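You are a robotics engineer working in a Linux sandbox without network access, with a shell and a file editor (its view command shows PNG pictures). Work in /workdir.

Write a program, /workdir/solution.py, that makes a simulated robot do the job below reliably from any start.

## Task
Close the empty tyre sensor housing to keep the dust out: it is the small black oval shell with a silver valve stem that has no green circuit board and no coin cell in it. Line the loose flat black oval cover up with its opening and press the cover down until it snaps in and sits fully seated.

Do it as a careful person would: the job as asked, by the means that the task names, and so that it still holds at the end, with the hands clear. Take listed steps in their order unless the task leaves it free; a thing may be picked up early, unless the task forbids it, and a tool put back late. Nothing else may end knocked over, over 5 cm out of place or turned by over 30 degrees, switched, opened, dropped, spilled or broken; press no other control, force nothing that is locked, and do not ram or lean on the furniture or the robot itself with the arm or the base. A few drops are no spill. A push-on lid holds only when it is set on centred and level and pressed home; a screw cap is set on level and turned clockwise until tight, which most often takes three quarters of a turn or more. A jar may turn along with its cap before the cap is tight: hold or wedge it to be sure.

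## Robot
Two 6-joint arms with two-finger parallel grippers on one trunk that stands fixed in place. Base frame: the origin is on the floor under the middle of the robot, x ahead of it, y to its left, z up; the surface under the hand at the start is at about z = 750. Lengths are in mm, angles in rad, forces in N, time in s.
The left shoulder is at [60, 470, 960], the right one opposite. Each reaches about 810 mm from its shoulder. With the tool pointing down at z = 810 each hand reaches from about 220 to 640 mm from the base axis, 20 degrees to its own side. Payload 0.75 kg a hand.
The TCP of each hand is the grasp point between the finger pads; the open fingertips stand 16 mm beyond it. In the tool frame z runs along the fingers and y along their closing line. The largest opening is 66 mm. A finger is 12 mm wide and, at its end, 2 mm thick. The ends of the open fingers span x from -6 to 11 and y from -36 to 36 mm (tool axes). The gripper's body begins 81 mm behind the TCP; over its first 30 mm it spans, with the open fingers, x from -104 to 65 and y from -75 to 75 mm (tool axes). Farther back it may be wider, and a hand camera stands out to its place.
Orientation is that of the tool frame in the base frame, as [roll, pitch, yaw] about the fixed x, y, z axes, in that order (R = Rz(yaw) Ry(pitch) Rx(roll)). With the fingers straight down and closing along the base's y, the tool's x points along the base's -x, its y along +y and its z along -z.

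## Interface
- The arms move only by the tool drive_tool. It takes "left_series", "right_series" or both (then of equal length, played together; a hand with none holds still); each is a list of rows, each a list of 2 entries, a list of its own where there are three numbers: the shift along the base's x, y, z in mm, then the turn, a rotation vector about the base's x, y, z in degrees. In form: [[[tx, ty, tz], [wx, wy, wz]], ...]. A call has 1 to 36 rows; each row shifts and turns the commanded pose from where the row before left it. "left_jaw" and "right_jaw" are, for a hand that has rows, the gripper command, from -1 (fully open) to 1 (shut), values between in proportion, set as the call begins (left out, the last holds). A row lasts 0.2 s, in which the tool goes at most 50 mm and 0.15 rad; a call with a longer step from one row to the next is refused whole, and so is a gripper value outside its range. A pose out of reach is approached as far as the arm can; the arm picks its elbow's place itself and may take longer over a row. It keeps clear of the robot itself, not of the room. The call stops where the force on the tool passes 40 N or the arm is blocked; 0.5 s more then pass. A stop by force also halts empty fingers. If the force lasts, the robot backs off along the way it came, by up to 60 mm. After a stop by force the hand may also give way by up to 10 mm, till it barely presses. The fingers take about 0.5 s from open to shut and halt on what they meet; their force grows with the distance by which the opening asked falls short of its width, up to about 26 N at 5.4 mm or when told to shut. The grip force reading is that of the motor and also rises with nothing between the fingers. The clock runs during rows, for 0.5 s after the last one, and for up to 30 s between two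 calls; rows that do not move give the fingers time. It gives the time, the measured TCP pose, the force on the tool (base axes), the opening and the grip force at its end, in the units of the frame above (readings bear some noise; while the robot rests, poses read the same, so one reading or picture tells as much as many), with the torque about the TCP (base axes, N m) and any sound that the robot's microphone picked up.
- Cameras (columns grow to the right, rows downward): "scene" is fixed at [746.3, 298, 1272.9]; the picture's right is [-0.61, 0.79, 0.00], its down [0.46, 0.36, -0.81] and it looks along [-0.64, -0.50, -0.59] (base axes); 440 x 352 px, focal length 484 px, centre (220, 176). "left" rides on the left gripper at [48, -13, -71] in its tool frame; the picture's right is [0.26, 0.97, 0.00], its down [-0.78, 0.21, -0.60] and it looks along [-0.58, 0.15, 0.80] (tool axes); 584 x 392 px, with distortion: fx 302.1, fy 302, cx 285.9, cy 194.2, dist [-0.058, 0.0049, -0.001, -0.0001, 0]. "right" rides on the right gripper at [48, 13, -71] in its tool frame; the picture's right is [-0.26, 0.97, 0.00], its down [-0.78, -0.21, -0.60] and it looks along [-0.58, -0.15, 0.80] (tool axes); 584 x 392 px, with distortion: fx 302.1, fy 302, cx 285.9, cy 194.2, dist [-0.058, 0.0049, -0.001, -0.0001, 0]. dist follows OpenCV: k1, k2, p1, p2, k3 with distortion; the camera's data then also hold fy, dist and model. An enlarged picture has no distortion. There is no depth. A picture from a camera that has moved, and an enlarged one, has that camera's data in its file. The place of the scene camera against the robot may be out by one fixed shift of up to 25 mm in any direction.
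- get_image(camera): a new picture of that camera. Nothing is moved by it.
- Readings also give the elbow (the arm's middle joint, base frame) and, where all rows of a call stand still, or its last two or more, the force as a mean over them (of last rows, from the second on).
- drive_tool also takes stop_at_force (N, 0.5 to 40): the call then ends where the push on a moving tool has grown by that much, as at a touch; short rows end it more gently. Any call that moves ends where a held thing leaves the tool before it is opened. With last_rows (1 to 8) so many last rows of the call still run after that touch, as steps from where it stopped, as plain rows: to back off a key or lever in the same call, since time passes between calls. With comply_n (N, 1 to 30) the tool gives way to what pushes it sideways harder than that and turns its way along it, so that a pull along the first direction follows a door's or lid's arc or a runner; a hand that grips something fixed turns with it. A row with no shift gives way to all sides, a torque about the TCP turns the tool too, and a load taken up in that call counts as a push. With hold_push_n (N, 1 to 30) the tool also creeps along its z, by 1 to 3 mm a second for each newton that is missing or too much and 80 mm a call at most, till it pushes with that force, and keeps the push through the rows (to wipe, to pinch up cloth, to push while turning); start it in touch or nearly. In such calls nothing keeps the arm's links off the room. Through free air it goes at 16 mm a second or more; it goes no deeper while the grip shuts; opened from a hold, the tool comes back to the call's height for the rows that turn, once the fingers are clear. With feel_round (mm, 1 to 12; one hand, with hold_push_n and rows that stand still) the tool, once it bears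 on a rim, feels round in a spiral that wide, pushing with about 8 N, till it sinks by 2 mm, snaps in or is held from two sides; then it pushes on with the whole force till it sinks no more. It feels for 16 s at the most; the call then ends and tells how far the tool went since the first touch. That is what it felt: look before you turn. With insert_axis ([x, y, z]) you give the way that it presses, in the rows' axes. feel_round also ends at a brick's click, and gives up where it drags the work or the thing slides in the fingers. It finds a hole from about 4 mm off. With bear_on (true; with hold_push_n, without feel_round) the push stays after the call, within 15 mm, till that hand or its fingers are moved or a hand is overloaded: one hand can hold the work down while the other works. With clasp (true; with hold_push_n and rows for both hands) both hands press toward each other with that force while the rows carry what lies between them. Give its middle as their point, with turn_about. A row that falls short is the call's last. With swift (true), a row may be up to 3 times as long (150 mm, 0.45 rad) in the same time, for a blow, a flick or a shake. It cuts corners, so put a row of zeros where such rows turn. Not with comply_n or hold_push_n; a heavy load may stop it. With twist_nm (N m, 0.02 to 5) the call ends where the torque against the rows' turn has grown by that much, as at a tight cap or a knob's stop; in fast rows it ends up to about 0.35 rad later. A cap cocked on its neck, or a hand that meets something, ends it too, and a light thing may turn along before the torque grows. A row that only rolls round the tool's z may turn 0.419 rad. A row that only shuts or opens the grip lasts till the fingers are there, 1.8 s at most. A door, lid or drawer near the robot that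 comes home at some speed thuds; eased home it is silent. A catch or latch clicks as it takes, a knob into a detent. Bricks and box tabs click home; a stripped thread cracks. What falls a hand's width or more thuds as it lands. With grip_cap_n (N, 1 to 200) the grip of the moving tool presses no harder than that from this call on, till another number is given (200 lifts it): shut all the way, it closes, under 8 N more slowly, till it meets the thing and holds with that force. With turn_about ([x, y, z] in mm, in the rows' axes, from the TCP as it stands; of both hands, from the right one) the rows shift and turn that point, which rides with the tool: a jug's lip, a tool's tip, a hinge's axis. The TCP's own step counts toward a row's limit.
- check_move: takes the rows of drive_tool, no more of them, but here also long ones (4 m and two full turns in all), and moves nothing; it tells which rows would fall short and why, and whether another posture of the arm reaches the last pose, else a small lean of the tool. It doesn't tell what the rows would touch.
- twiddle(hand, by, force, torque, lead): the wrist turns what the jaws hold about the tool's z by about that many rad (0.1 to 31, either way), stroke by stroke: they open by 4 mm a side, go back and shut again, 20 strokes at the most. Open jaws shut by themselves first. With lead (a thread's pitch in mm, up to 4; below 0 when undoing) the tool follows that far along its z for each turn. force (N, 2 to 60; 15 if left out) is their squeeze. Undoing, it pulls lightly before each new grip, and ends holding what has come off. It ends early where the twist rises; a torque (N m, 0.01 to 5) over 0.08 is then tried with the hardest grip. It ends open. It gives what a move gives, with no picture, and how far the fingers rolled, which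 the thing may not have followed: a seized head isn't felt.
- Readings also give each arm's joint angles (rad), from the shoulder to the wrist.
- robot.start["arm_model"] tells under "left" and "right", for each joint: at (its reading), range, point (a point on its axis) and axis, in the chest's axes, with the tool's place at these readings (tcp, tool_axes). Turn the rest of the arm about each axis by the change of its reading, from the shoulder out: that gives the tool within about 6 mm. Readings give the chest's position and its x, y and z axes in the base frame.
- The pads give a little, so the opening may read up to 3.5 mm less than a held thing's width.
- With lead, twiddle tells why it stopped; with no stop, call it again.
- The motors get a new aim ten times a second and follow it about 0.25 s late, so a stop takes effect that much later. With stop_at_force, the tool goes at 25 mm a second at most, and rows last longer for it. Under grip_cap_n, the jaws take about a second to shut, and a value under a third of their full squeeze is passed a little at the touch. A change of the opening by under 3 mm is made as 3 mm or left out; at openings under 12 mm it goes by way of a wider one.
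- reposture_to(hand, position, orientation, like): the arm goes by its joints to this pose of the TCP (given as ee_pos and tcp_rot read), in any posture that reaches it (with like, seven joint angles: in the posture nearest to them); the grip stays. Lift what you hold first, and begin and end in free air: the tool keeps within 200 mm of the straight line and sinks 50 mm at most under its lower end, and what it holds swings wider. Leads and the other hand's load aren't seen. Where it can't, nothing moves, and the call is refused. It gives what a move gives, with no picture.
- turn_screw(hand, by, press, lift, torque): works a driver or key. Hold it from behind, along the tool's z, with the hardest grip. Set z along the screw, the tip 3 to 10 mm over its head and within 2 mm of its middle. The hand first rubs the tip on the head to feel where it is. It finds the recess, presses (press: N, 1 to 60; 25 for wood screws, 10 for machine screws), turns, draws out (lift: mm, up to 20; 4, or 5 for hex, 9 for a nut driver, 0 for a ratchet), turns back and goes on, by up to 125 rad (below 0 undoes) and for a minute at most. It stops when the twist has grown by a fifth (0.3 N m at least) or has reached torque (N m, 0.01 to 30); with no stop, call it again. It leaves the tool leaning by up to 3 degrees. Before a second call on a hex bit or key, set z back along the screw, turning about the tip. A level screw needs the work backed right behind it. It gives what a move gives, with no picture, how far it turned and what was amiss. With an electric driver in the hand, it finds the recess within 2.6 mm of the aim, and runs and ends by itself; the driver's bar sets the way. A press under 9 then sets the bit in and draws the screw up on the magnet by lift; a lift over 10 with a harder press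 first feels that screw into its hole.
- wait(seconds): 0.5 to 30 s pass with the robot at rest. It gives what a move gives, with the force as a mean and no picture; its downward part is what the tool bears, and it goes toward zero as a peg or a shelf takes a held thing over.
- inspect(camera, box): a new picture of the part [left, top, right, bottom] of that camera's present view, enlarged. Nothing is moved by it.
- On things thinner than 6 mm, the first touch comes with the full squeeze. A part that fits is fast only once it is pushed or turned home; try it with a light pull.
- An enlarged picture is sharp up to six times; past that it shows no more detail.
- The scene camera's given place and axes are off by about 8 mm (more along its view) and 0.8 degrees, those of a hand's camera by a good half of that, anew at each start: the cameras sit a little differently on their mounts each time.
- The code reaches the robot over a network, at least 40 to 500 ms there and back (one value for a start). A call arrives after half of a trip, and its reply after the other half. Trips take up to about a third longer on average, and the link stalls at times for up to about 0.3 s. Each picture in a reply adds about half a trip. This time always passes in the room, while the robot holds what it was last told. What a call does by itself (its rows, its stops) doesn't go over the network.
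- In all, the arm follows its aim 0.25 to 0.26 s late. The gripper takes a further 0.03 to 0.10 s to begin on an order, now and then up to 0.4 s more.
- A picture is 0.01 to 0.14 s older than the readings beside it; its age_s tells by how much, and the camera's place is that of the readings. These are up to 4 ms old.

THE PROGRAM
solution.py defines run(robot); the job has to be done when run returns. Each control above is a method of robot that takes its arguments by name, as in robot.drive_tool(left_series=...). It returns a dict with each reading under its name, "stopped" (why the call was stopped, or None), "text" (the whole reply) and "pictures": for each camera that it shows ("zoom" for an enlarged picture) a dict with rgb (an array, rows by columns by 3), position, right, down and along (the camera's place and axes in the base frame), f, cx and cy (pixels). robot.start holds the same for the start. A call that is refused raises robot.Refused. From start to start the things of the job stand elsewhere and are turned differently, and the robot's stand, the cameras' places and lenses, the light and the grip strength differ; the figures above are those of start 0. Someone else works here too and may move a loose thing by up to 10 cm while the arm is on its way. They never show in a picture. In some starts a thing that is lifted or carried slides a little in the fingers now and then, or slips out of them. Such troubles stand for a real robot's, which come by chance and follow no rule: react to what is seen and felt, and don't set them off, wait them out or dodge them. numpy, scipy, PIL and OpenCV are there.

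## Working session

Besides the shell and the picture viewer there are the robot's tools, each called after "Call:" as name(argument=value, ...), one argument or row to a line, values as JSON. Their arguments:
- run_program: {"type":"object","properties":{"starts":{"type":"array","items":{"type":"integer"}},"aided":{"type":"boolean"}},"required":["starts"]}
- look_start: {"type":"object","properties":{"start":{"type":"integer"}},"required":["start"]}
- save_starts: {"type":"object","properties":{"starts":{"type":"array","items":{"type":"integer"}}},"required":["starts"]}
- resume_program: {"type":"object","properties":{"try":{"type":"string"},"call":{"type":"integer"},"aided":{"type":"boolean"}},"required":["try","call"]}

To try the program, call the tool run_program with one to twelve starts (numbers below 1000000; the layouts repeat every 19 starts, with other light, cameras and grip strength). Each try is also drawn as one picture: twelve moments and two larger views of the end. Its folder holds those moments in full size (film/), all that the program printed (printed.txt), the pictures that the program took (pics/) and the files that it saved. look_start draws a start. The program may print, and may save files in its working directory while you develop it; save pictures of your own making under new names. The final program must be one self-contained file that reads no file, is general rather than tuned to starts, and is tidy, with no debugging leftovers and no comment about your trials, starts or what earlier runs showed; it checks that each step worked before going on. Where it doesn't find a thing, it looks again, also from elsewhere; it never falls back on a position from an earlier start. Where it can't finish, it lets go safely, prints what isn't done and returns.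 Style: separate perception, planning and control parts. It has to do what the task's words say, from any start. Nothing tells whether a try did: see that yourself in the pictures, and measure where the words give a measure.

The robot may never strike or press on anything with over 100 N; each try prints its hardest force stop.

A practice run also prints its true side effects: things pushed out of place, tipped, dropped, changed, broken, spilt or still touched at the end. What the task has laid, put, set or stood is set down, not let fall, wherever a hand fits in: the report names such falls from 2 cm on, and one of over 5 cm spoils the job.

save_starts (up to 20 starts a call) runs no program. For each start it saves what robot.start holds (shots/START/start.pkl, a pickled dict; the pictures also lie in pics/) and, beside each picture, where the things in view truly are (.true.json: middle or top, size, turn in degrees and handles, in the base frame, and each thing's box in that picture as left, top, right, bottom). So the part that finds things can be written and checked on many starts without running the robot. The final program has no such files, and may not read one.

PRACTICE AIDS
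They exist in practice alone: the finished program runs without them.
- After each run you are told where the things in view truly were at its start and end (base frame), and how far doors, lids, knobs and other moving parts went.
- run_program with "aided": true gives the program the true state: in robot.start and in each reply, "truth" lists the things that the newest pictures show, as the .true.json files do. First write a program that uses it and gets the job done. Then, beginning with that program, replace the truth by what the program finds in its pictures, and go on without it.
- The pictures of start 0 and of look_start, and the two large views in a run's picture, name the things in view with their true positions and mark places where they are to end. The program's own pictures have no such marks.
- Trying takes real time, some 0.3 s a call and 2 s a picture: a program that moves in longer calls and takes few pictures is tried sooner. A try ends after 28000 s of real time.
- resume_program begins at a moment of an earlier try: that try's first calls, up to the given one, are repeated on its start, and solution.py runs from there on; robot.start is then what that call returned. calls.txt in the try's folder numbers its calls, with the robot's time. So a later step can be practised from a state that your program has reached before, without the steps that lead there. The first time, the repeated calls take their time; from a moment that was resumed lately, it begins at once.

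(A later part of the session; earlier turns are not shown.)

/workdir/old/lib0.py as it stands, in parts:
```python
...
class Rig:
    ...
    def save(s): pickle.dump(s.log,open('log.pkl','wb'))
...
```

Call:
run_program(
  starts=[200,201,202,203,204,205,206,207,208,209,210,211],
)

```text
start 200: the program ran to its end; ended at 80 s after 75 calls; force stops 0; side effects: none; picture: runs/053_start200/film.png
truly, at the start (base frame, mm): empty sensor housing middle [334.0, 29.0, 763.0], turned -104.0 degrees; valve nut middle [345.0, 23.0, 764.0], turned to 0.0 degrees (shut 0.0, open 720.0); spares box lid middle [620.0, 176.0, 898.0], turned to -0.0 degrees (shut 0.0, open 150.0); sensor cover middle [400.0, 100.0, 751.0], turned -90.0 degrees; old coin cell middle [600.0, -156.0, 753.0], turned -77.0 degrees; sensor board middle [606.0, -181.0, 753.0], turned -77.0 degrees; zip bag flap middle [626.0, -56.0, 752.0], turned to -0.0 degrees (shut 0.0, open 120.0); zip bag middle [637.0, -70.0, 753.0], turned -90.0 degrees; new coin cell middle [649.0, -85.0, 753.0], turned 28.0 degrees; spares box middle [622.0, 184.0, 825.0], turned -21.0 degrees; zip bag flap middle [666.0, -157.0, 752.0], turned to -0.0 degrees (shut 0.0, open 120.0); nail brush middle [490.0, 430.0, 767.0], turned -115.0 degrees; new coin cell middle [684.0, -137.0, 755.0], turned -66.0 degrees; zip bag middle [675.0, -171.0, 753.0], turned -90.0 degrees; zip bag middle [699.0, -123.0, 755.0], turned -90.0 degrees; new coin cell middle [688.0, -184.0, 753.0], turned -132.0 degrees
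truly, at the end (base frame, mm): empty sensor housing middle [333.0, 29.0, 763.0], turned -104.0 degrees; bare sensor board middle [522.0, -547.0, 753.0], turned -95.0 degrees; sensor cover middle [315.0, 34.0, 761.0], turned -104.0 degrees; sponge middle [565.0, 570.0, 766.0]; spares box lid middle [620.0, 176.0, 898.0], turned to -0.0 degrees (shut 0.0, open 150.0); valve nut middle [345.0, 23.0, 764.0], turned to 0.0 degrees (shut 0.0, open 720.0); new coin cell middle [511.0, -652.0, 753.0], turned -50.0 degrees; marker pen middle [490.0, 680.0, 759.0], turned -15.0 degrees; spares box middle [622.0, 184.0, 825.0], turned -21.0 degrees
truly, parts that move: valve nut turns from 0 (shut) to 720 (open) degrees: 0 at the start, 0 to 0 on the way, 0 at the end; spares box lid turns from 0 (shut) to 150 (open) degrees: -0 at the start, -0 to -0 on the way, -0 at the end; zip bag flap turns from 0 (shut) to 120 (open) degrees: -0 at the start, -0 to -0 on the way, -0 at the end; zip bag flap turns from 0 (shut) to 120 (open) degrees: -0 at the start, -0 to -0 on the way, -0 at the end; lamp switch slides from 0 (shut) to 12 (open) mm: 12 at the start, 12 to 12 on the way, 12 at the end; valve nut turns from 0 (shut) to 720 (open) degrees: 0 at the start, 0 to 0 on the way, 0 at the end; zip bag flap turns from 0 (shut) to 120 (open) degrees: -0 at the start, -0 to -0 on the way, -0 at the end; valve nut turns from 0 (shut) to 720 (open) degrees: 0 at the start, 0 to 0 on the way, 0 at the end

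start 201: the program ran to its end; ended at 268 s after 163 calls; force stops 0; side effects: none; picture: runs/053_start201/film.png
truly, at the start (base frame, mm): empty sensor housing middle [523.0, -104.0, 763.0], turned 123.0 degrees; spares box lid middle [620.0, 176.0, 898.0], turned to -0.0 degrees (shut 0.0, open 150.0); spares box middle [622.0, 184.0, 825.0], turned -21.0 degrees; sensor cover middle [400.0, 100.0, 751.0], turned -90.0 degrees; valve nut middle [510.0, -108.0, 764.0], turned to 0.0 degrees (shut 0.0, open 720.0); nail brush middle [490.0, 430.0, 767.0], turned -115.0 degrees; thread spool middle [664.0, 168.0, 774.0], turned -90.0 degrees; old coin cell middle [600.0, -156.0, 753.0], turned -77.0 degrees; sensor board middle [606.0, -181.0, 753.0], turned -77.0 degrees; zip bag flap middle [626.0, -56.0, 752.0], turned to -0.0 degrees (shut 0.0, open 120.0); zip bag middle [637.0, -70.0, 753.0], turned -90.0 degrees; new coin cell middle [649.0, -85.0, 753.0], turned 28.0 degrees; zip bag flap middle [666.0, -157.0, 752.0], turned to -0.0 degrees (shut 0.0, open 120.0); zip bag middle [675.0, -171.0, 753.0], turned -90.0 degrees; new coin cell middle [684.0, -137.0, 755.0], turned -66.0 degrees; new coin cell middle [688.0, -184.0, 753.0], turned -132.0 degrees
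truly, at the end (base frame, mm): empty sensor housing middle [530.0, -89.0, 763.0], turned 124.0 degrees; nail brush middle [490.0, 430.0, 767.0], turned -115.0 degrees; bare sensor board middle [522.0, -547.0, 753.0], turned -95.0 degrees; tester button middle [550.0, -593.0, 774.0], slid to -0.0 (shut 0.0, open 2.0); sponge middle [565.0, 570.0, 766.0]; spares box lid middle [620.0, 176.0, 898.0], turned to -0.0 degrees (shut 0.0, open 150.0); valve nut middle [517.0, -93.0, 764.0], turned to 0.0 degrees (shut 0.0, open 720.0); marker pen middle [490.0, 680.0, 759.0], turned -15.0 degrees; spares box middle [622.0, 184.0, 825.0], turned -21.0 degrees
truly, parts that move: spares box lid turns from 0 (shut) to 150 (open) degrees: -0 at the start, -0 to -0 on the way, -0 at the end; valve nut turns from 0 (shut) to 720 (open) degrees: 0 at the start, 0 to 0 on the way, 0 at the end; zip bag flap turns from 0 (shut) to 120 (open) degrees: -0 at the start, -0 to -0 on the way, -0 at the end; zip bag flap turns from 0 (shut) to 120 (open) degrees: -0 at the start, -0 to -0 on the way, -0 at the end; zip bag flap turns from 0 (shut) to 120 (open) degrees: -0 at the start, -0 to -0 on the way, -0 at the end; lamp switch slides from 0 (shut) to 12 (open) mm: 12 at the start, 12 to 12 on the way, 12 at the end; tester button slides from 0 (shut) to 2 (open) mm: -0 at the start, -0 to -0 on the way, -0 at the end; zip bag flap turns from 0 (shut) to 120 (open) degrees: -0 at the start, -0 to -0 on the way, -0 at the end

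start 202: the program ran to its end; ended at 219 s after 173 calls; force stops 0; side effects: none; picture: runs/053_start202/film.png
truly, at the start (base frame, mm): empty sensor housing middle [462.0, 0.0, 763.0], turned -20.0 degrees; valve nut middle [469.0, 11.0, 764.0], turned to 0.0 degrees (shut 0.0, open 720.0); sensor cover middle [450.0, 100.0, 751.0], turned -90.0 degrees; spares box lid middle [670.0, 176.0, 898.0], turned to -0.0 degrees (shut 0.0, open 150.0); spares box middle [672.0, 184.0, 825.0], turned -21.0 degrees; nail brush middle [540.0, 430.0, 767.0], turned -115.0 degrees; old coin cell middle [650.0, -156.0, 753.0], turned -77.0 degrees; sensor board middle [656.0, -181.0, 753.0], turned -77.0 degrees; zip bag flap middle [676.0, -56.0, 752.0], turned to -0.0 degrees (shut 0.0, open 120.0); thread spool middle [714.0, 168.0, 774.0], turned -90.0 degrees; zip bag middle [687.0, -70.0, 753.0], turned -90.0 degrees; new coin cell middle [699.0, -85.0, 753.0], turned 28.0 degrees
truly, at the end (base frame, mm): empty sensor housing middle [462.0, -3.0, 763.0], turned 7.0 degrees; bare sensor board middle [572.0, -547.0, 753.0], turned -95.0 degrees; tester button middle [600.0, -593.0, 774.0], slid to -0.0 (shut 0.0, open 2.0)
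truly, parts that move: valve nut turns from 0 (shut) to 720 (open) degrees: 0 at the start, 0 to 0 on the way, 0 at the end; spares box lid turns from 0 (shut) to 150 (open) degrees: -0 at the start, -0 to -0 on the way, -0 at the end; zip bag flap turns from 0 (shut) to 120 (open) degrees: -0 at the start, -0 to -0 on the way, -0 at the end; lamp switch slides from 0 (shut) to 12 (open) mm: 12 at the start, 12 to 12 on the way, 12 at the end; tester button slides from 0 (shut) to 2 (open) mm: -0 at the start, -0 to -0 on the way, -0 at the end; zip bag flap turns from 0 (shut) to 120 (open) degrees: -0 at the start, -0 to -0 on the way, -0 at the end; zip bag flap turns from 0 (shut) to 120 (open) degrees: -0 at the start, -0 to -0 on the way, -0 at the end; zip bag flap turns from 0 (shut) to 120 (open) degrees: -0 at the start, -0 to -0 on the way, -0 at the end
Setback: the housing is not where it was.

start 203: the program ran to its end; ended at 208 s after 164 calls; force stops 0; side effects: none; picture: runs/053_start203/film.png
truly, at the start (base frame, mm): empty sensor housing middle [458.0, 34.0, 763.0], turned 42.0 degrees; sensor cover middle [400.0, 150.0, 751.0], turned -90.0 degrees; spares box lid middle [620.0, 226.0, 898.0], turned to -0.0 degrees (shut 0.0, open 150.0); valve nut middle [452.0, 46.0, 764.0], turned to 0.0 degrees (shut 0.0, open 720.0); old coin cell middle [600.0, -106.0, 753.0], turned -77.0 degrees; sensor board middle [606.0, -131.0, 753.0], turned -77.0 degrees; spares box middle [622.0, 234.0, 825.0], turned -21.0 degrees; zip bag flap middle [626.0, -6.0, 752.0], turned to -0.0 degrees (shut 0.0, open 120.0); zip bag middle [637.0, -20.0, 753.0], turned -90.0 degrees; new coin cell middle [649.0, -35.0, 753.0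], turned 28.0 degrees; zip bag flap middle [666.0, -107.0, 752.0], turned to -0.0 degrees (shut 0.0, open 120.0); zip bag middle [675.0, -121.0, 753.0], turned -90.0 degrees; new coin cell middle [684.0, -87.0, 755.0], turned -66.0 degrees; new coin cell middle [688.0, -134.0, 753.0], turned -132.0 degrees; zip bag middle [699.0, -73.0, 755.0], turned -90.0 degrees; zip bag flap middle [710.0, -61.0, 755.0], turned to -0.0 degrees (shut 0.0, open 120.0)
truly, at the end (base frame, mm): empty sensor housing middle [459.0, 34.0, 763.0], turned 42.0 degrees; nail brush middle [490.0, 480.0, 767.0], turned -115.0 degrees; bare sensor board middle [522.0, -497.0, 753.0], turned -95.0 degrees; tester button middle [550.0, -543.0, 774.0], slid to -0.0 (shut 0.0, open 2.0); new coin cell middle [511.0, -602.0, 753.0], turned -50.0 degrees; spares box lid middle [620.0, 226.0, 898.0], turned to -0.0 degrees (shut 0.0, open 150.0); cell tester middle [600.0, -535.0, 764.0], turned -90.0 degrees; spares box middle [622.0, 234.0, 825.0], turned -21.0 degrees; reader switch middle [559.0, -630.0, 777.0], slid to 0.0 (shut 0.0, open 12.0); sponge middle [565.0, 620.0, 766.0]; valve nut middle [452.0, 46.0, 764.0], turned to 0.0 degrees (shut 0.0, open 720.0)
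truly, parts that move: spares box lid turns from 0 (shut) to 150 (open) degrees: -0 at the start, -0 to -0 on the way, -0 at the end; valve nut turns from 0 (shut) to 720 (open) degrees: 0 at the start, 0 to 0 on the way, 0 at the end; zip bag flap turns from 0 (shut) to 120 (open) degrees: -0 at the start, -0 to -0 on the way, -0 at the end; zip bag flap turns from 0 (shut) to 120 (open) degrees: -0 at the start, -0 to -0 on the way, -0 at the end; zip bag flap turns from 0 (shut) to 120 (open) degrees: -0 at the start, -0 to -0 on the way, -0 at the end; lamp switch slides from 0 (shut) to 12 (open) mm: 12 at the start, 12 to 12 on the way, 12 at the end; reader switch slides from 0 (shut) to 12 (open) mm: 0 at the start, 0 to 0 on the way, 0 at the end; tester button slides from 0 (shut) to 2 (open) mm: -0 at the start, -0 to -0 on the way, -0 at the end

start 204: the program ran to its end; ended at 136 s after 122 calls; force stops 0; side effects: none; picture: runs/053_start204/film.png
truly, at the start (base frame, mm): empty sensor housing middle [423.0, -122.0, 763.0], turned -167.0 degrees; valve nut middle [423.0, -135.0, 764.0], turned to 0.0 degrees (shut 0.0, open 720.0); sensor cover middle [400.0, 100.0, 751.0], turned -90.0 degrees; spares box lid middle [620.0, 176.0, 898.0], turned to -0.0 degrees (shut 0.0, open 150.0); old coin cell middle [600.0, -156.0, 753.0], turned -77.0 degrees; sensor board middle [606.0, -181.0, 753.0], turned -77.0 degrees; zip bag flap middle [626.0, -56.0, 752.0], turned to -0.0 degrees (shut 0.0, open 120.0); zip bag middle [637.0, -70.0, 753.0], turned -90.0 degrees; spares box middle [622.0, 184.0, 825.0], turned -21.0 degrees; new coin cell middle [649.0, -85.0, 753.0], turned 28.0 degrees; zip bag flap middle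 [666.0, -157.0, 752.0], turned to -0.0 degrees (shut 0.0, open 120.0); new coin cell middle [684.0, -137.0, 755.0], turned -66.0 degrees; nail brush middle [490.0, 430.0, 767.0], turned -115.0 degrees; zip bag middle [675.0, -171.0, 753.0], turned -90.0 degrees; zip bag middle [699.0, -123.0, 755.0], turned -90.0 degrees; new coin cell middle [688.0, -184.0, 753.0], turned -132.0 degrees
truly, at the end (base frame, mm): empty sensor housing middle [424.0, -121.0, 763.0], turned -167.0 degrees; nail brush middle [490.0, 430.0, 767.0], turned -115.0 degrees; valve nut middle [424.0, -134.0, 764.0], turned to 0.0 degrees (shut 0.0, open 720.0); sensor cover middle [420.0, -102.0, 761.0], turned -167.0 degrees; bare sensor board middle [522.0, -547.0, 753.0], turned -95.0 degrees; sponge middle [565.0, 570.0, 766.0]; spares box lid middle [620.0, 176.0, 898.0], turned to -0.0 degrees (shut 0.0, open 150.0); new coin cell middle [511.0, -652.0, 753.0], turned -50.0 degrees; marker pen middle [490.0, 680.0, 759.0], turned -15.0 degrees; spares box middle [622.0, 184.0, 825.0], turned -21.0 degrees
truly, parts that move: valve nut turns from 0 (shut) to 720 (open) degrees: 0 at the start, 0 to 0 on the way, 0 at the end; spares box lid turns from 0 (shut) to 150 (open) degrees: -0 at the start, -0 to -0 on the way, -0 at the end; zip bag flap turns from 0 (shut) to 120 (open) degrees: -0 at the start, -0 to -0 on the way, -0 at the end; zip bag flap turns from 0 (shut) to 120 (open) degrees: -0 at the start, -0 to -0 on the way, -0 at the end; lamp switch slides from 0 (shut) to 12 (open) mm: 12 at the start, 12 to 12 on the way, 12 at the end; tester button slides from 0 (shut) to 2 (open) mm: -0 at the start, -0 to -0 on the way, -0 at the end; zip bag flap turns from 0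 (shut) to 120 (open) degrees: -0 at the start, -0 to -0 on the way, -0 at the end; zip bag flap turns from 0 (shut) to 120 (open) degrees: -0 at the start, -0 to -0 on the way, -0 at the end

start 205: the program ran to its end; ended at 147 s after 117 calls; force stops 0; side effects: none; picture: runs/053_start205/film.png
truly, at the start (base frame, mm): empty sensor housing middle [512.0, -93.0, 763.0], turned -15.0 degrees; sensor cover middle [400.0, 100.0, 751.0], turned -90.0 degrees; spares box lid middle [620.0, 176.0, 898.0], turned to -0.0 degrees (shut 0.0, open 150.0); spares box middle [622.0, 184.0, 825.0], turned -21.0 degrees; nail brush middle [490.0, 430.0, 767.0], turned -115.0 degrees; valve nut middle [518.0, -81.0, 764.0], turned to 0.0 degrees (shut 0.0, open 720.0); old coin cell middle [600.0, -156.0, 753.0], turned -77.0 degrees; sensor board middle [606.0, -181.0, 753.0], turned -77.0 degrees; zip bag flap middle [626.0, -56.0, 752.0], turned to -0.0 degrees (shut 0.0, open 120.0); zip bag middle [637.0, -70.0, 753.0], turned -90.0 degrees; old coin cell middle [696.0, -13.0, 755.0], turned -83.0 degrees; new coin cell middle [649.0, -85.0, 753.0], turned 28.0 degrees; open tyre sensor middle [716.0, -24.0, 763.0], turned -83.0 degrees
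truly, at the end (base frame, mm): empty sensor housing middle [513.0, -92.0, 763.0], turned -15.0 degrees; nail brush middle [490.0, 430.0, 767.0], turned -115.0 degrees; bare sensor board middle [522.0, -547.0, 753.0], turned -95.0 degrees; tester button middle [550.0, -593.0, 774.0], slid to -0.0 (shut 0.0, open 2.0); sponge middle [565.0, 570.0, 766.0]; sensor cover middle [509.0, -110.0, 761.0], turned 165.0 degrees; spares box lid middle [620.0, 176.0, 898.0], turned to -0.0 degrees (shut 0.0, open 150.0); marker pen middle [490.0, 680.0, 759.0], turned -15.0 degrees; spares box middle [622.0, 184.0, 825.0], turned -21.0 degrees; valve nut middle [520.0, -80.0, 764.0], turned to 0.0 degrees (shut 0.0, open 720.0)
truly, parts that move: spares box lid turns from 0 (shut) to 150 (open) degrees: -0 at the start, -0 to -0 on the way, -0 at the end; valve nut turns from 0 (shut) to 720 (open) degrees: 0 at the start, 0 to 0 on the way, 0 at the end; zip bag flap turns from 0 (shut) to 120 (open) degrees: -0 at the start, -0 to -0 on the way, -0 at the end; lamp switch slides from 0 (shut) to 12 (open) mm: 12 at the start, 12 to 12 on the way, 12 at the end; tester button slides from 0 (shut) to 2 (open) mm: -0 at the start, -0 to -0 on the way, -0 at the end; zip bag flap turns from 0 (shut) to 120 (open) degrees: -0 at the start, -0 to -0 on the way, -0 at the end; zip bag flap turns from 0 (shut) to 120 (open) degrees: -0 at the start, -0 to -0 on the way, -0 at the end; zip bag flap turns from 0 (shut) to 120 (open) degrees: -0 at the start, -0 to -0 on the way, -0 at the end

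start 206: the program ran to its end; ended at 139 s after 115 calls; force stops 0; side effects: none; picture: runs/053_start206/film.png
truly, at the start (base frame, mm): empty sensor housing middle [370.0, -152.0, 763.0], turned -121.0 degrees; sensor cover middle [400.0, 50.0, 751.0], turned -90.0 degrees; valve nut middle [380.0, -162.0, 764.0], turned to 0.0 degrees (shut 0.0, open 720.0); spares box lid middle [620.0, 126.0, 898.0], turned to -0.0 degrees (shut 0.0, open 150.0); spares box middle [622.0, 134.0, 825.0], turned -21.0 degrees; sensor board middle [606.0, -231.0, 753.0], turned -77.0 degrees; old coin cell middle [600.0, -206.0, 753.0], turned -77.0 degrees; zip bag flap middle [666.0, -207.0, 752.0], turned to -0.0 degrees (shut 0.0, open 120.0); zip bag middle [675.0, -221.0, 753.0], turned -90.0 degrees; new coin cell middle [688.0, -234.0, 753.0], turned -132.0 degrees; thread spool middle [664.0, 118.0, 774.0], turned -90.0 degrees; new coin cell middle [684.0, -187.0, 755.0], turned -66.0 degrees; zip bag middle [699.0, -173.0, 755.0], turned -90.0 degrees; nail brush middle [490.0, 380.0, 767.0], turned -115.0 degrees; zip bag flap middle [710.0, -161.0, 755.0], turned to -0.0 degrees (shut 0.0, open 120.0); zip bag middle [730.0, -233.0, 753.0], turned -90.0 degrees
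truly, at the end (base frame, mm): empty sensor housing middle [370.0, -153.0, 763.0], turned -121.0 degrees; nail brush middle [490.0, 380.0, 767.0], turned -115.0 degrees; valve nut middle [380.0, -162.0, 764.0], turned to 0.0 degrees (shut 0.0, open 720.0); sensor cover middle [354.0, -143.0, 761.0], turned -120.0 degrees; sponge middle [565.0, 520.0, 766.0]; marker pen middle [490.0, 630.0, 759.0], turned -15.0 degrees; bare sensor board middle [522.0, -597.0, 753.0], turned -95.0 degrees; sensor board middle [606.0, -231.0, 753.0], turned -77.0 degrees; old coin cell middle [600.0, -206.0, 753.0], turned -77.0 degrees
truly, parts that move: valve nut turns from 0 (shut) to 720 (open) degrees: 0 at the start, 0 to 0 on the way, 0 at the end; spares box lid turns from 0 (shut) to 150 (open) degrees: -0 at the start, -0 to -0 on the way, -0 at the end; zip bag flap turns from 0 (shut) to 120 (open) degrees: -0 at the start, -0 to -0 on the way, -0 at the end; zip bag flap turns from 0 (shut) to 120 (open) degrees: -0 at the start, -0 to -0 on the way, -0 at the end; lamp switch slides from 0 (shut) to 12 (open) mm: 12 at the start, 12 to 12 on the way, 12 at the end; tester button slides from 0 (shut) to 2 (open) mm: -0 at the start, -0 to -0 on the way, -0 at the end; zip bag flap turns from 0 (shut) to 120 (open) degrees: -0 at the start, -0 to -0 on the way, -0 at the end

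start 207: the program ran to its end; ended at 149 s after 132 calls; force stops 0; side effects: none; picture: runs/053_start207/film.png
truly, at the start (base frame, mm): empty sensor housing middle [452.0, -104.0, 763.0], turned 148.0 degrees; valve nut middle [442.0, -114.0, 764.0], turned to 0.0 degrees (shut 0.0, open 720.0); sensor cover middle [450.0, 100.0, 751.0], turned -90.0 degrees; spares box lid middle [670.0, 176.0, 898.0], turned to -0.0 degrees (shut 0.0, open 150.0); old coin cell middle [650.0, -156.0, 753.0], turned -77.0 degrees; spares box middle [672.0, 184.0, 825.0], turned -21.0 degrees; sensor board middle [656.0, -181.0, 753.0], turned -77.0 degrees; zip bag flap middle [676.0, -56.0, 752.0], turned to -0.0 degrees (shut 0.0, open 120.0); zip bag middle [687.0, -70.0, 753.0], turned -90.0 degrees; new coin cell middle [699.0, -85.0, 753.0], turned 28.0 degrees; nail brush middle [540.0, 430.0, 767.0], turned -115.0 degrees
truly, at the end (base frame, mm): empty sensor housing middle [453.0, -104.0, 763.0], turned 148.0 degrees; valve nut middle [443.0, -113.0, 764.0], turned to 0.0 degrees (shut 0.0, open 720.0); sensor cover middle [463.0, -87.0, 761.0], turned 148.0 degrees; bare sensor board middle [572.0, -547.0, 753.0], turned -95.0 degrees
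truly, parts that move: valve nut turns from 0 (shut) to 720 (open) degrees: 0 at the start, 0 to 0 on the way, 0 at the end; spares box lid turns from 0 (shut) to 150 (open) degrees: -0 at the start, -0 to -0 on the way, -0 at the end; zip bag flap turns from 0 (shut) to 120 (open) degrees: -0 at the start, -0 to -0 on the way, -0 at the end; lamp switch slides from 0 (shut) to 12 (open) mm: 12 at the start, 12 to 12 on the way, 12 at the end; zip bag flap turns from 0 (shut) to 120 (open) degrees: -0 at the start, -0 to -0 on the way, -0 at the end; zip bag flap turns from 0 (shut) to 120 (open) degrees: -0 at the start, -0 to -0 on the way, -0 at the end; valve nut turns from 0 (shut) to 720 (open) degrees: 0 at the start, 0 to 0 on the way, 0 at the end; valve nut turns from 0 (shut) to 720 (open) degrees: 0 at the start, 0 to 0 on the way, 0 at the end

start 208: the program ran to its end; ended at 145 s after 114 calls; force stops 0; side effects: none; picture: runs/053_start208/film.png
truly, at the start (base frame, mm): empty sensor housing middle [397.0, -160.0, 763.0], turned -141.0 degrees; sensor cover middle [400.0, 100.0, 751.0], turned -90.0 degrees; spares box lid middle [620.0, 176.0, 898.0], turned to -0.0 degrees (shut 0.0, open 150.0); valve nut middle [403.0, -172.0, 764.0], turned to 0.0 degrees (shut 0.0, open 720.0); spares box middle [622.0, 185.0, 825.0], turned -21.0 degrees; thread spool middle [664.0, 168.0, 774.0], turned -90.0 degrees; nail brush middle [490.0, 430.0, 767.0], turned -115.0 degrees; zip bag flap middle [626.0, -56.0, 752.0], turned to -0.0 degrees (shut 0.0, open 120.0); old coin cell middle [600.0, -156.0, 753.0], turned -77.0 degrees; sensor board middle [606.0, -180.0, 753.0], turned -77.0 degrees; zip bag middle [637.0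, -70.0, 753.0], turned -90.0 degrees; old coin cell middle [696.0, -13.0, 755.0], turned -83.0 degrees; new coin cell middle [649.0, -84.0, 753.0], turned 28.0 degrees; open tyre sensor middle [716.0, -23.0, 763.0], turned -83.0 degrees; sensor board middle [699.0, -38.0, 755.0], turned -83.0 degrees; valve nut middle [730.0, -27.0, 765.0], turned to 0.0 degrees (shut 0.0, open 720.0)
truly, at the end (base frame, mm): empty sensor housing middle [398.0, -159.0, 763.0], turned -141.0 degrees; lamp switch middle [283.0, 586.0, 786.0], slid to 12.0 (shut 0.0, open 12.0); nail brush middle [490.0, 430.0, 767.0], turned -115.0 degrees; valve nut middle [403.0, -171.0, 764.0], turned to -0.0 degrees (shut 0.0, open 720.0); sensor cover middle [385.0, -144.0, 761.0], turned -140.0 degrees; bare sensor board middle [522.0, -547.0, 753.0], turned -95.0 degrees; tester button middle [550.0, -593.0, 774.0], slid to -0.0 (shut 0.0, open 2.0); sponge middle [565.0, 570.0, 766.0]; spares box lid middle [620.0, 176.0, 898.0], turned to -0.0 degrees (shut 0.0, open 150.0); marker pen middle [490.0, 680.0, 759.0], turned -15.0 degrees; spares box middle [622.0, 185.0, 825.0], turned -21.0 degrees; cell tester middle [600.0, -585.0, 764.0], turned -90.0 degrees
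truly, parts that move: spares box lid turns from 0 (shut) to 150 (open) degrees: -0 at the start, -0 to -0 on the way, -0 at the end; valve nut turns from 0 (shut) to 720 (open) degrees: 0 at the start, 0 to 0 on the way, 0 at the end; zip bag flap turns from 0 (shut) to 120 (open) degrees: -0 at the start, -0 to -0 on the way, -0 at the end; valve nut turns from 0 (shut) to 720 (open) degrees: 0 at the start, 0 to 0 on the way, 0 at the end; valve nut turns from 0 (shut) to 720 (open) degrees: 0 at the start, 0 to 0 on the way, -0 at the end; lamp switch slides from 0 (shut) to 12 (open) mm: 12 at the start, 12 to 12 on the way, 12 at the end; zip bag flap turns from 0 (shut) to 120 (open) degrees: -0 at the start, -0 to -0 on the way, -0 at the end; zip bag flap turns from 0 (shut) to 120 (open) degrees: -0 at the start, -0 to -0 on the way, -0 at the end

start 209: the program ran to its end; ended at 143 s after 114 calls; force stops 0; side effects: none; picture: runs/053_start209/film.png
truly, at the start (base frame, mm): empty sensor housing middle [390.0, -135.0, 763.0], turned 67.0 degrees; valve nut middle [380.0, -127.0, 764.0], turned to 0.0 degrees (shut 0.0, open 720.0); sensor cover middle [450.0, 100.0, 751.0], turned -90.0 degrees; spares box lid middle [670.0, 176.0, 898.0], turned to -0.0 degrees (shut 0.0, open 150.0); old coin cell middle [650.0, -156.0, 753.0], turned -77.0 degrees; sensor board middle [656.0, -181.0, 753.0], turned -77.0 degrees; spares box middle [672.0, 184.0, 825.0], turned -21.0 degrees; zip bag flap middle [676.0, -56.0, 752.0], turned to -0.0 degrees (shut 0.0, open 120.0); zip bag middle [687.0, -70.0, 753.0], turned -90.0 degrees; new coin cell middle [699.0, -85.0, 753.0], turned 28.0 degrees; zip bag flap middle [716.0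, -157.0, 752.0], turned to -0.0 degrees (shut 0.0, open 120.0); zip bag middle [725.0, -171.0, 753.0], turned -90.0 degrees; new coin cell middle [734.0, -137.0, 755.0], turned -66.0 degrees; new coin cell middle [738.0, -184.0, 753.0], turned -132.0 degrees; zip bag middle [749.0, -123.0, 755.0], turned -90.0 degrees; nail brush middle [540.0, 430.0, 767.0], turned -115.0 degrees
truly, at the end (base frame, mm): empty sensor housing middle [391.0, -134.0, 763.0], turned 67.0 degrees; valve nut middle [380.0, -126.0, 764.0], turned to 0.0 degrees (shut 0.0, open 720.0); sensor cover middle [409.0, -141.0, 761.0], turned -113.0 degrees; bare sensor board middle [572.0, -547.0, 753.0], turned -95.0 degrees; tester button middle [600.0, -593.0, 774.0], slid to -0.0 (shut 0.0, open 2.0)
truly, parts that move: valve nut turns from 0 (shut) to 720 (open) degrees: 0 at the start, 0 to 0 on the way, 0 at the end; spares box lid turns from 0 (shut) to 150 (open) degrees: -0 at the start, -0 to -0 on the way, -0 at the end; zip bag flap turns from 0 (shut) to 120 (open) degrees: -0 at the start, -0 to -0 on the way, -0 at the end; zip bag flap turns from 0 (shut) to 120 (open) degrees: -0 at the start, -0 to -0 on the way, -0 at the end; lamp switch slides from 0 (shut) to 12 (open) mm: 12 at the start, 12 to 12 on the way, 12 at the end; tester button slides from 0 (shut) to 2 (open) mm: -0 at the start, -0 to -0 on the way, -0 at the end; zip bag flap turns from 0 (shut) to 120 (open) degrees: -0 at the start, -0 to -0 on the way, -0 at the end; valve nut turns from 0 (shut) to 720 (open) degrees: 0 at the start, 0 to 0 on the way, 0 at the end

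start 210: the program ran to its end; ended at 132 s after 113 calls; force stops 0; side effects: none; picture: runs/053_start210/film.png
truly, at the start (base frame, mm): empty sensor housing middle [283.0, -98.0, 763.0], turned 52.0 degrees; valve nut middle [275.0, -88.0, 764.0], turned to 0.0 degrees (shut 0.0, open 720.0); sensor cover middle [400.0, 150.0, 751.0], turned -90.0 degrees; old coin cell middle [600.0, -106.0, 753.0], turned -77.0 degrees; sensor board middle [606.0, -131.0, 753.0], turned -77.0 degrees; spares box lid middle [620.0, 226.0, 898.0], turned to -0.0 degrees (shut 0.0, open 150.0); zip bag flap middle [626.0, -6.0, 752.0], turned to -0.0 degrees (shut 0.0, open 120.0); zip bag flap middle [666.0, -107.0, 752.0], turned to -0.0 degrees (shut 0.0, open 120.0); zip bag middle [637.0, -20.0, 753.0], turned -90.0 degrees; new coin cell middle [649.0, -35.0, 753.0], turned 28.0 degrees; zip bag middle [675.0, -121.0, 753.0], turned -90.0 degrees; spares box middle [622.0, 234.0, 825.0], turned -21.0 degrees; new coin cell middle [688.0, -134.0, 753.0], turned -132.0 degrees; new coin cell middle [684.0, -87.0, 755.0], turned -66.0 degrees; zip bag middle [699.0, -73.0, 755.0], turned -90.0 degrees; zip bag flap middle [710.0, -61.0, 755.0], turned to -0.0 degrees (shut 0.0, open 120.0)
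truly, at the end (base frame, mm): empty sensor housing middle [283.0, -98.0, 763.0], turned 52.0 degrees; nail brush middle [490.0, 480.0, 767.0], turned -115.0 degrees; sensor cover middle [298.0, -110.0, 761.0], turned -128.0 degrees; valve nut middle [275.0, -88.0, 764.0], turned to 0.0 degrees (shut 0.0, open 720.0); bare sensor board middle [522.0, -497.0, 753.0], turned -95.0 degrees; tester button middle [550.0, -543.0, 774.0], slid to -0.0 (shut 0.0, open 2.0); new coin cell middle [511.0, -602.0, 753.0], turned -50.0 degrees; spares box lid middle [620.0, 226.0, 898.0], turned to -0.0 degrees (shut 0.0, open 150.0); spares box middle [622.0, 234.0, 825.0], turned -21.0 degrees; cell tester middle [600.0, -535.0, 764.0], turned -90.0 degrees; reader switch middle [559.0, -630.0, 777.0], slid to 0.0 (shut 0.0, open 12.0); sponge middle [565.0, 620.0, 766.0]
truly, parts that move: valve nut turns from 0 (shut) to 720 (open) degrees: 0 at the start, 0 to 0 on the way, 0 at the end; spares box lid turns from 0 (shut) to 150 (open) degrees: -0 at the start, -0 to -0 on the way, -0 at the end; zip bag flap turns from 0 (shut) to 120 (open) degrees: -0 at the start, -0 to -0 on the way, -0 at the end; zip bag flap turns from 0 (shut) to 120 (open) degrees: -0 at the start, -0 to -0 on the way, -0 at the end; zip bag flap turns from 0 (shut) to 120 (open) degrees: -0 at the start, -0 to -0 on the way, -0 at the end; lamp switch slides from 0 (shut) to 12 (open) mm: 12 at the start, 12 to 12 on the way, 12 at the end; tester button slides from 0 (shut) to 2 (open) mm: -0 at the start, -0 to -0 on the way, -0 at the end; reader switch slides from 0 (shut) to 12 (open) mm: 0 at the start, 0 to 0 on the way, 0 at the end

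start 211: the program ran to its end; ended at 188 s after 128 calls; force stops 0; side effects: none; picture: runs/053_start211/film.png
truly, at the start (base frame, mm): empty sensor housing middle [418.0, -16.0, 763.0], turned -87.0 degrees; valve nut middle [431.0, -19.0, 764.0], turned to 0.0 degrees (shut 0.0, open 720.0); sensor cover middle [400.0, 100.0, 751.0], turned -90.0 degrees; spares box lid middle [620.0, 176.0, 898.0], turned to -0.0 degrees (shut 0.0, open 150.0); old coin cell middle [600.0, -156.0, 753.0], turned -77.0 degrees; sensor board middle [606.0, -181.0, 753.0], turned -77.0 degrees; zip bag flap middle [626.0, -56.0, 752.0], turned to -0.0 degrees (shut 0.0, open 120.0); spares box middle [622.0, 184.0, 825.0], turned -21.0 degrees; zip bag middle [637.0, -70.0, 753.0], turned -90.0 degrees; new coin cell middle [649.0, -85.0, 753.0], turned 28.0 degrees; zip bag flap middle [666.0, -157.0, 752.0], turned to -0.0 degrees (shut 0.0, open 120.0); new coin cell middle [684.0, -137.0, 755.0], turned -66.0 degrees; zip bag middle [675.0, -171.0, 753.0], turned -90.0 degrees; nail brush middle [490.0, 430.0, 767.0], turned -115.0 degrees; zip bag middle [699.0, -123.0, 755.0], turned -90.0 degrees; sensor board middle [699.0, -38.0, 755.0], turned -83.0 degrees
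truly, at the end (base frame, mm): empty sensor housing middle [421.0, -12.0, 763.0], turned -87.0 degrees; nail brush middle [490.0, 430.0, 767.0], turned -115.0 degrees; bare sensor board middle [522.0, -547.0, 753.0], turned -95.0 degrees; sponge middle [565.0, 570.0, 766.0]; tester button middle [550.0, -593.0, 774.0], slid to -0.0 (shut 0.0, open 2.0); spares box lid middle [620.0, 176.0, 898.0], turned to -0.0 degrees (shut 0.0, open 150.0); new coin cell middle [511.0, -652.0, 753.0], turned -50.0 degrees; spares box middle [622.0, 184.0, 825.0], turned -21.0 degrees; sensor cover middle [402.0, -13.0, 761.0], turned -88.0 degrees
truly, parts that move: valve nut turns from 0 (shut) to 720 (open) degrees: 0 at the start, 0 to 0 on the way, 0 at the end; spares box lid turns from 0 (shut) to 150 (open) degrees: -0 at the start, -0 to -0 on the way, -0 at the end; zip bag flap turns from 0 (shut) to 120 (open) degrees: -0 at the start, -0 to -0 on the way, -0 at the end; zip bag flap turns from 0 (shut) to 120 (open) degrees: -0 at the start, -0 to -0 on the way, -0 at the end; lamp switch slides from 0 (shut) to 12 (open) mm: 12 at the start, 12 to 12 on the way, 12 at the end; tester button slides from 0 (shut) to 2 (open) mm: -0 at the start, -0 to -0 on the way, -0 at the end; valve nut turns from 0 (shut) to 720 (open) degrees: 0 at the start, 0 to 0 on the way, 0 at the end; zip bag flap turns from 0 (shut) to 120 (open) degrees: -0 at the start, -0 to -0 on the way, -0 at the end
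```

View /workdir/runs/053_start201/film.png

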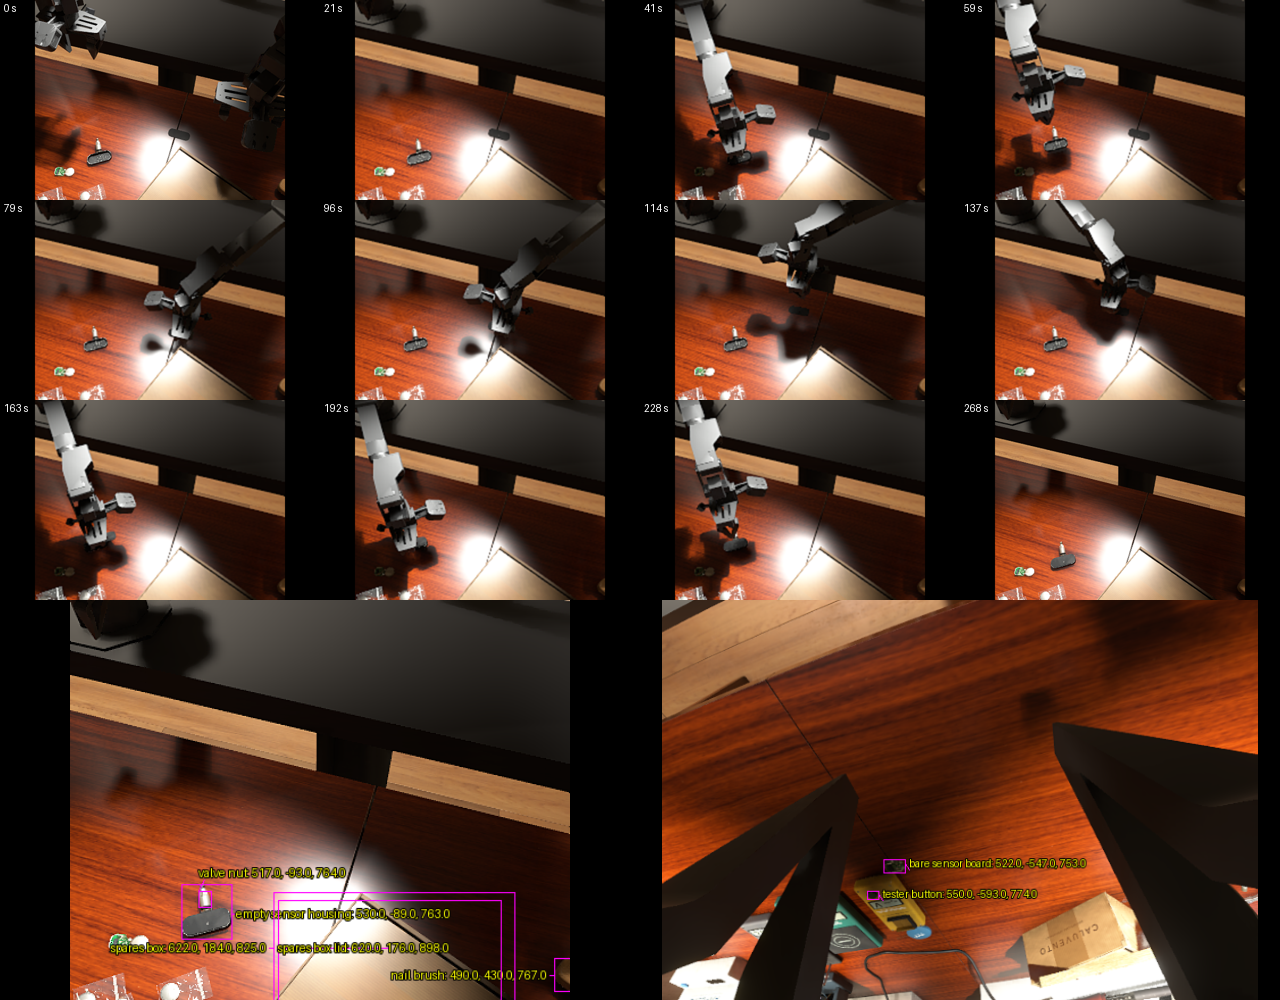

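```bash
cd /workdir; for s in 201 202 203; do echo $s; ls runs/053_start$s/film runs/053_start$s/pics | tail -22; cat runs/053_start$s/printed.txt; grep -c . runs/053_start$s/calls.txt; done; head -c 1500 runs/053_start201/calls.txt
```

```text
201
123_zoom.json
123_zoom.png
125_zoom.json
125_zoom.png
127_zoom.json
127_zoom.png
138_zoom.json
138_zoom.png
140_zoom.json
140_zoom.png
143_zoom.json
143_zoom.png
147_zoom.json
147_zoom.png
150_zoom.json
150_zoom.png
174_zoom.json
174_zoom.png
176_zoom.json
176_zoom.png
194_zoom.json
194_zoom.png
163
202
142_zoom.json
142_zoom.png
144_zoom.json
144_zoom.png
145_zoom.json
145_zoom.png
147_zoom.json
147_zoom.png
149_zoom.json
149_zoom.png
158_zoom.json
158_zoom.png
160_zoom.json
160_zoom.png
164_zoom.json
164_zoom.png
185_zoom.json
185_zoom.png
187_zoom.json
187_zoom.png
202_zoom.json
202_zoom.png
Setback: the housing is not where it was.
173
203
127_zoom.json
127_zoom.png
131_zoom.json
131_zoom.png
133_zoom.json
133_zoom.png
134_zoom.json
134_zoom.png
136_zoom.json
136_zoom.png
138_zoom.json
138_zoom.png
145_zoom.json
145_zoom.png
148_zoom.json
148_zoom.png
170_zoom.json
170_zoom.png
172_zoom.json
172_zoom.png
191_zoom.json
191_zoom.png
164
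1 1.0 s reposture_to
2 3.6 s drive_tool
3 4.0 s get_image
4 6.2 s reposture_to
5 9.1 s drive_tool
6 9.7 s get_image
7 13.3 s drive_tool
8 13.8 s get_image
9 14.6 s inspect
10 15.4 s inspect
11 16.3 s inspect
12 17.2 s inspect
13 17.9 s inspect
14 21.1 s drive_tool
15 23.9 s drive_tool
16 24.4 s get_image
17 25.1 s inspect
18 30.0 s drive_tool
19 30.4 s inspect
20 32.7 s drive_tool
21 33.2 s inspect
22 35.3 s drive_tool
23 35.7 s inspect
24 37.6 s drive_tool
25 39.0 s drive_tool
26 40.5 s drive_tool
27 42.0 s drive_tool
28 43.5 s drive_tool
29 46.5 s drive_tool
30 51.3 s drive_tool
31 53.2 s drive_tool
32 54.4 s reposture_to
33 55.7 s drive_tool
34 57.2 s drive_tool
35 59.0 s drive_tool
36 60.9 s drive_tool
37 61.4 s inspect
38 66.6 s drive_tool
39 70.4 s drive_tool
40 70.9 s inspect
41 73.0 s drive_tool
42 73.6 s inspect
43 75.5 s drive_tool
44 75.9 s inspect
45 77.8 s drive_tool
46 79.2 s drive_tool
47 79.7 s inspect
48 81.4 s drive_tool
49 84.3 s drive_tool
50 84.9 s inspect
51 87.5 s drive_tool
52 89.0 s drive_tool
53 90.6 s drive_tool
54 92.0 s drive_tool
55 93.8 s drive_tool
56 95.0 s reposture_to
57 96.4 s drive_tool
58 96.9 s inspect
59 99.2 s drive_tool
60 100.9 s drive_tool
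61 102.5 s drive_tool
62 103.8 s drive_tool
63 106.9 s drive_tool
64 108.2 s drive_tool
65 109.6 s drive_tool
66 111.4 s drive_tool
67 112.7 s reposture_to
68 114.5 s drive_tool
69 118.3 s drive_tool
70 122.8 s drive_tool
71 123.4 s inspect
72 126.5 s drive_tool
73 127.1 s inspect
74 129.2 s drive
```

```bash
cd /workdir; python3 - <<'E'
from PIL import Image
ims=[]
for s,n in ((201,(174,176,194)),(202,(185,187,202)),(203,(170,172,191))):
    for k in n:
        im=Image.open(f'runs/053_start{s}/pics/{k}_zoom.png').convert('RGB')
        import numpy as np
        a=(np.array(im)/255.)**0.6*255
        im=Image.fromarray(a.astype('uint8')); im.thumbnail((480,330)); ims.append(im)
W=Image.new('RGB',(1440,990))
for i,im in enumerate(ims): W.paste(im,(i%3*480,i//3*330))
W.save('v/a.png')
E
cp solution.py old/final_053.py
```

```text
(no output)
```

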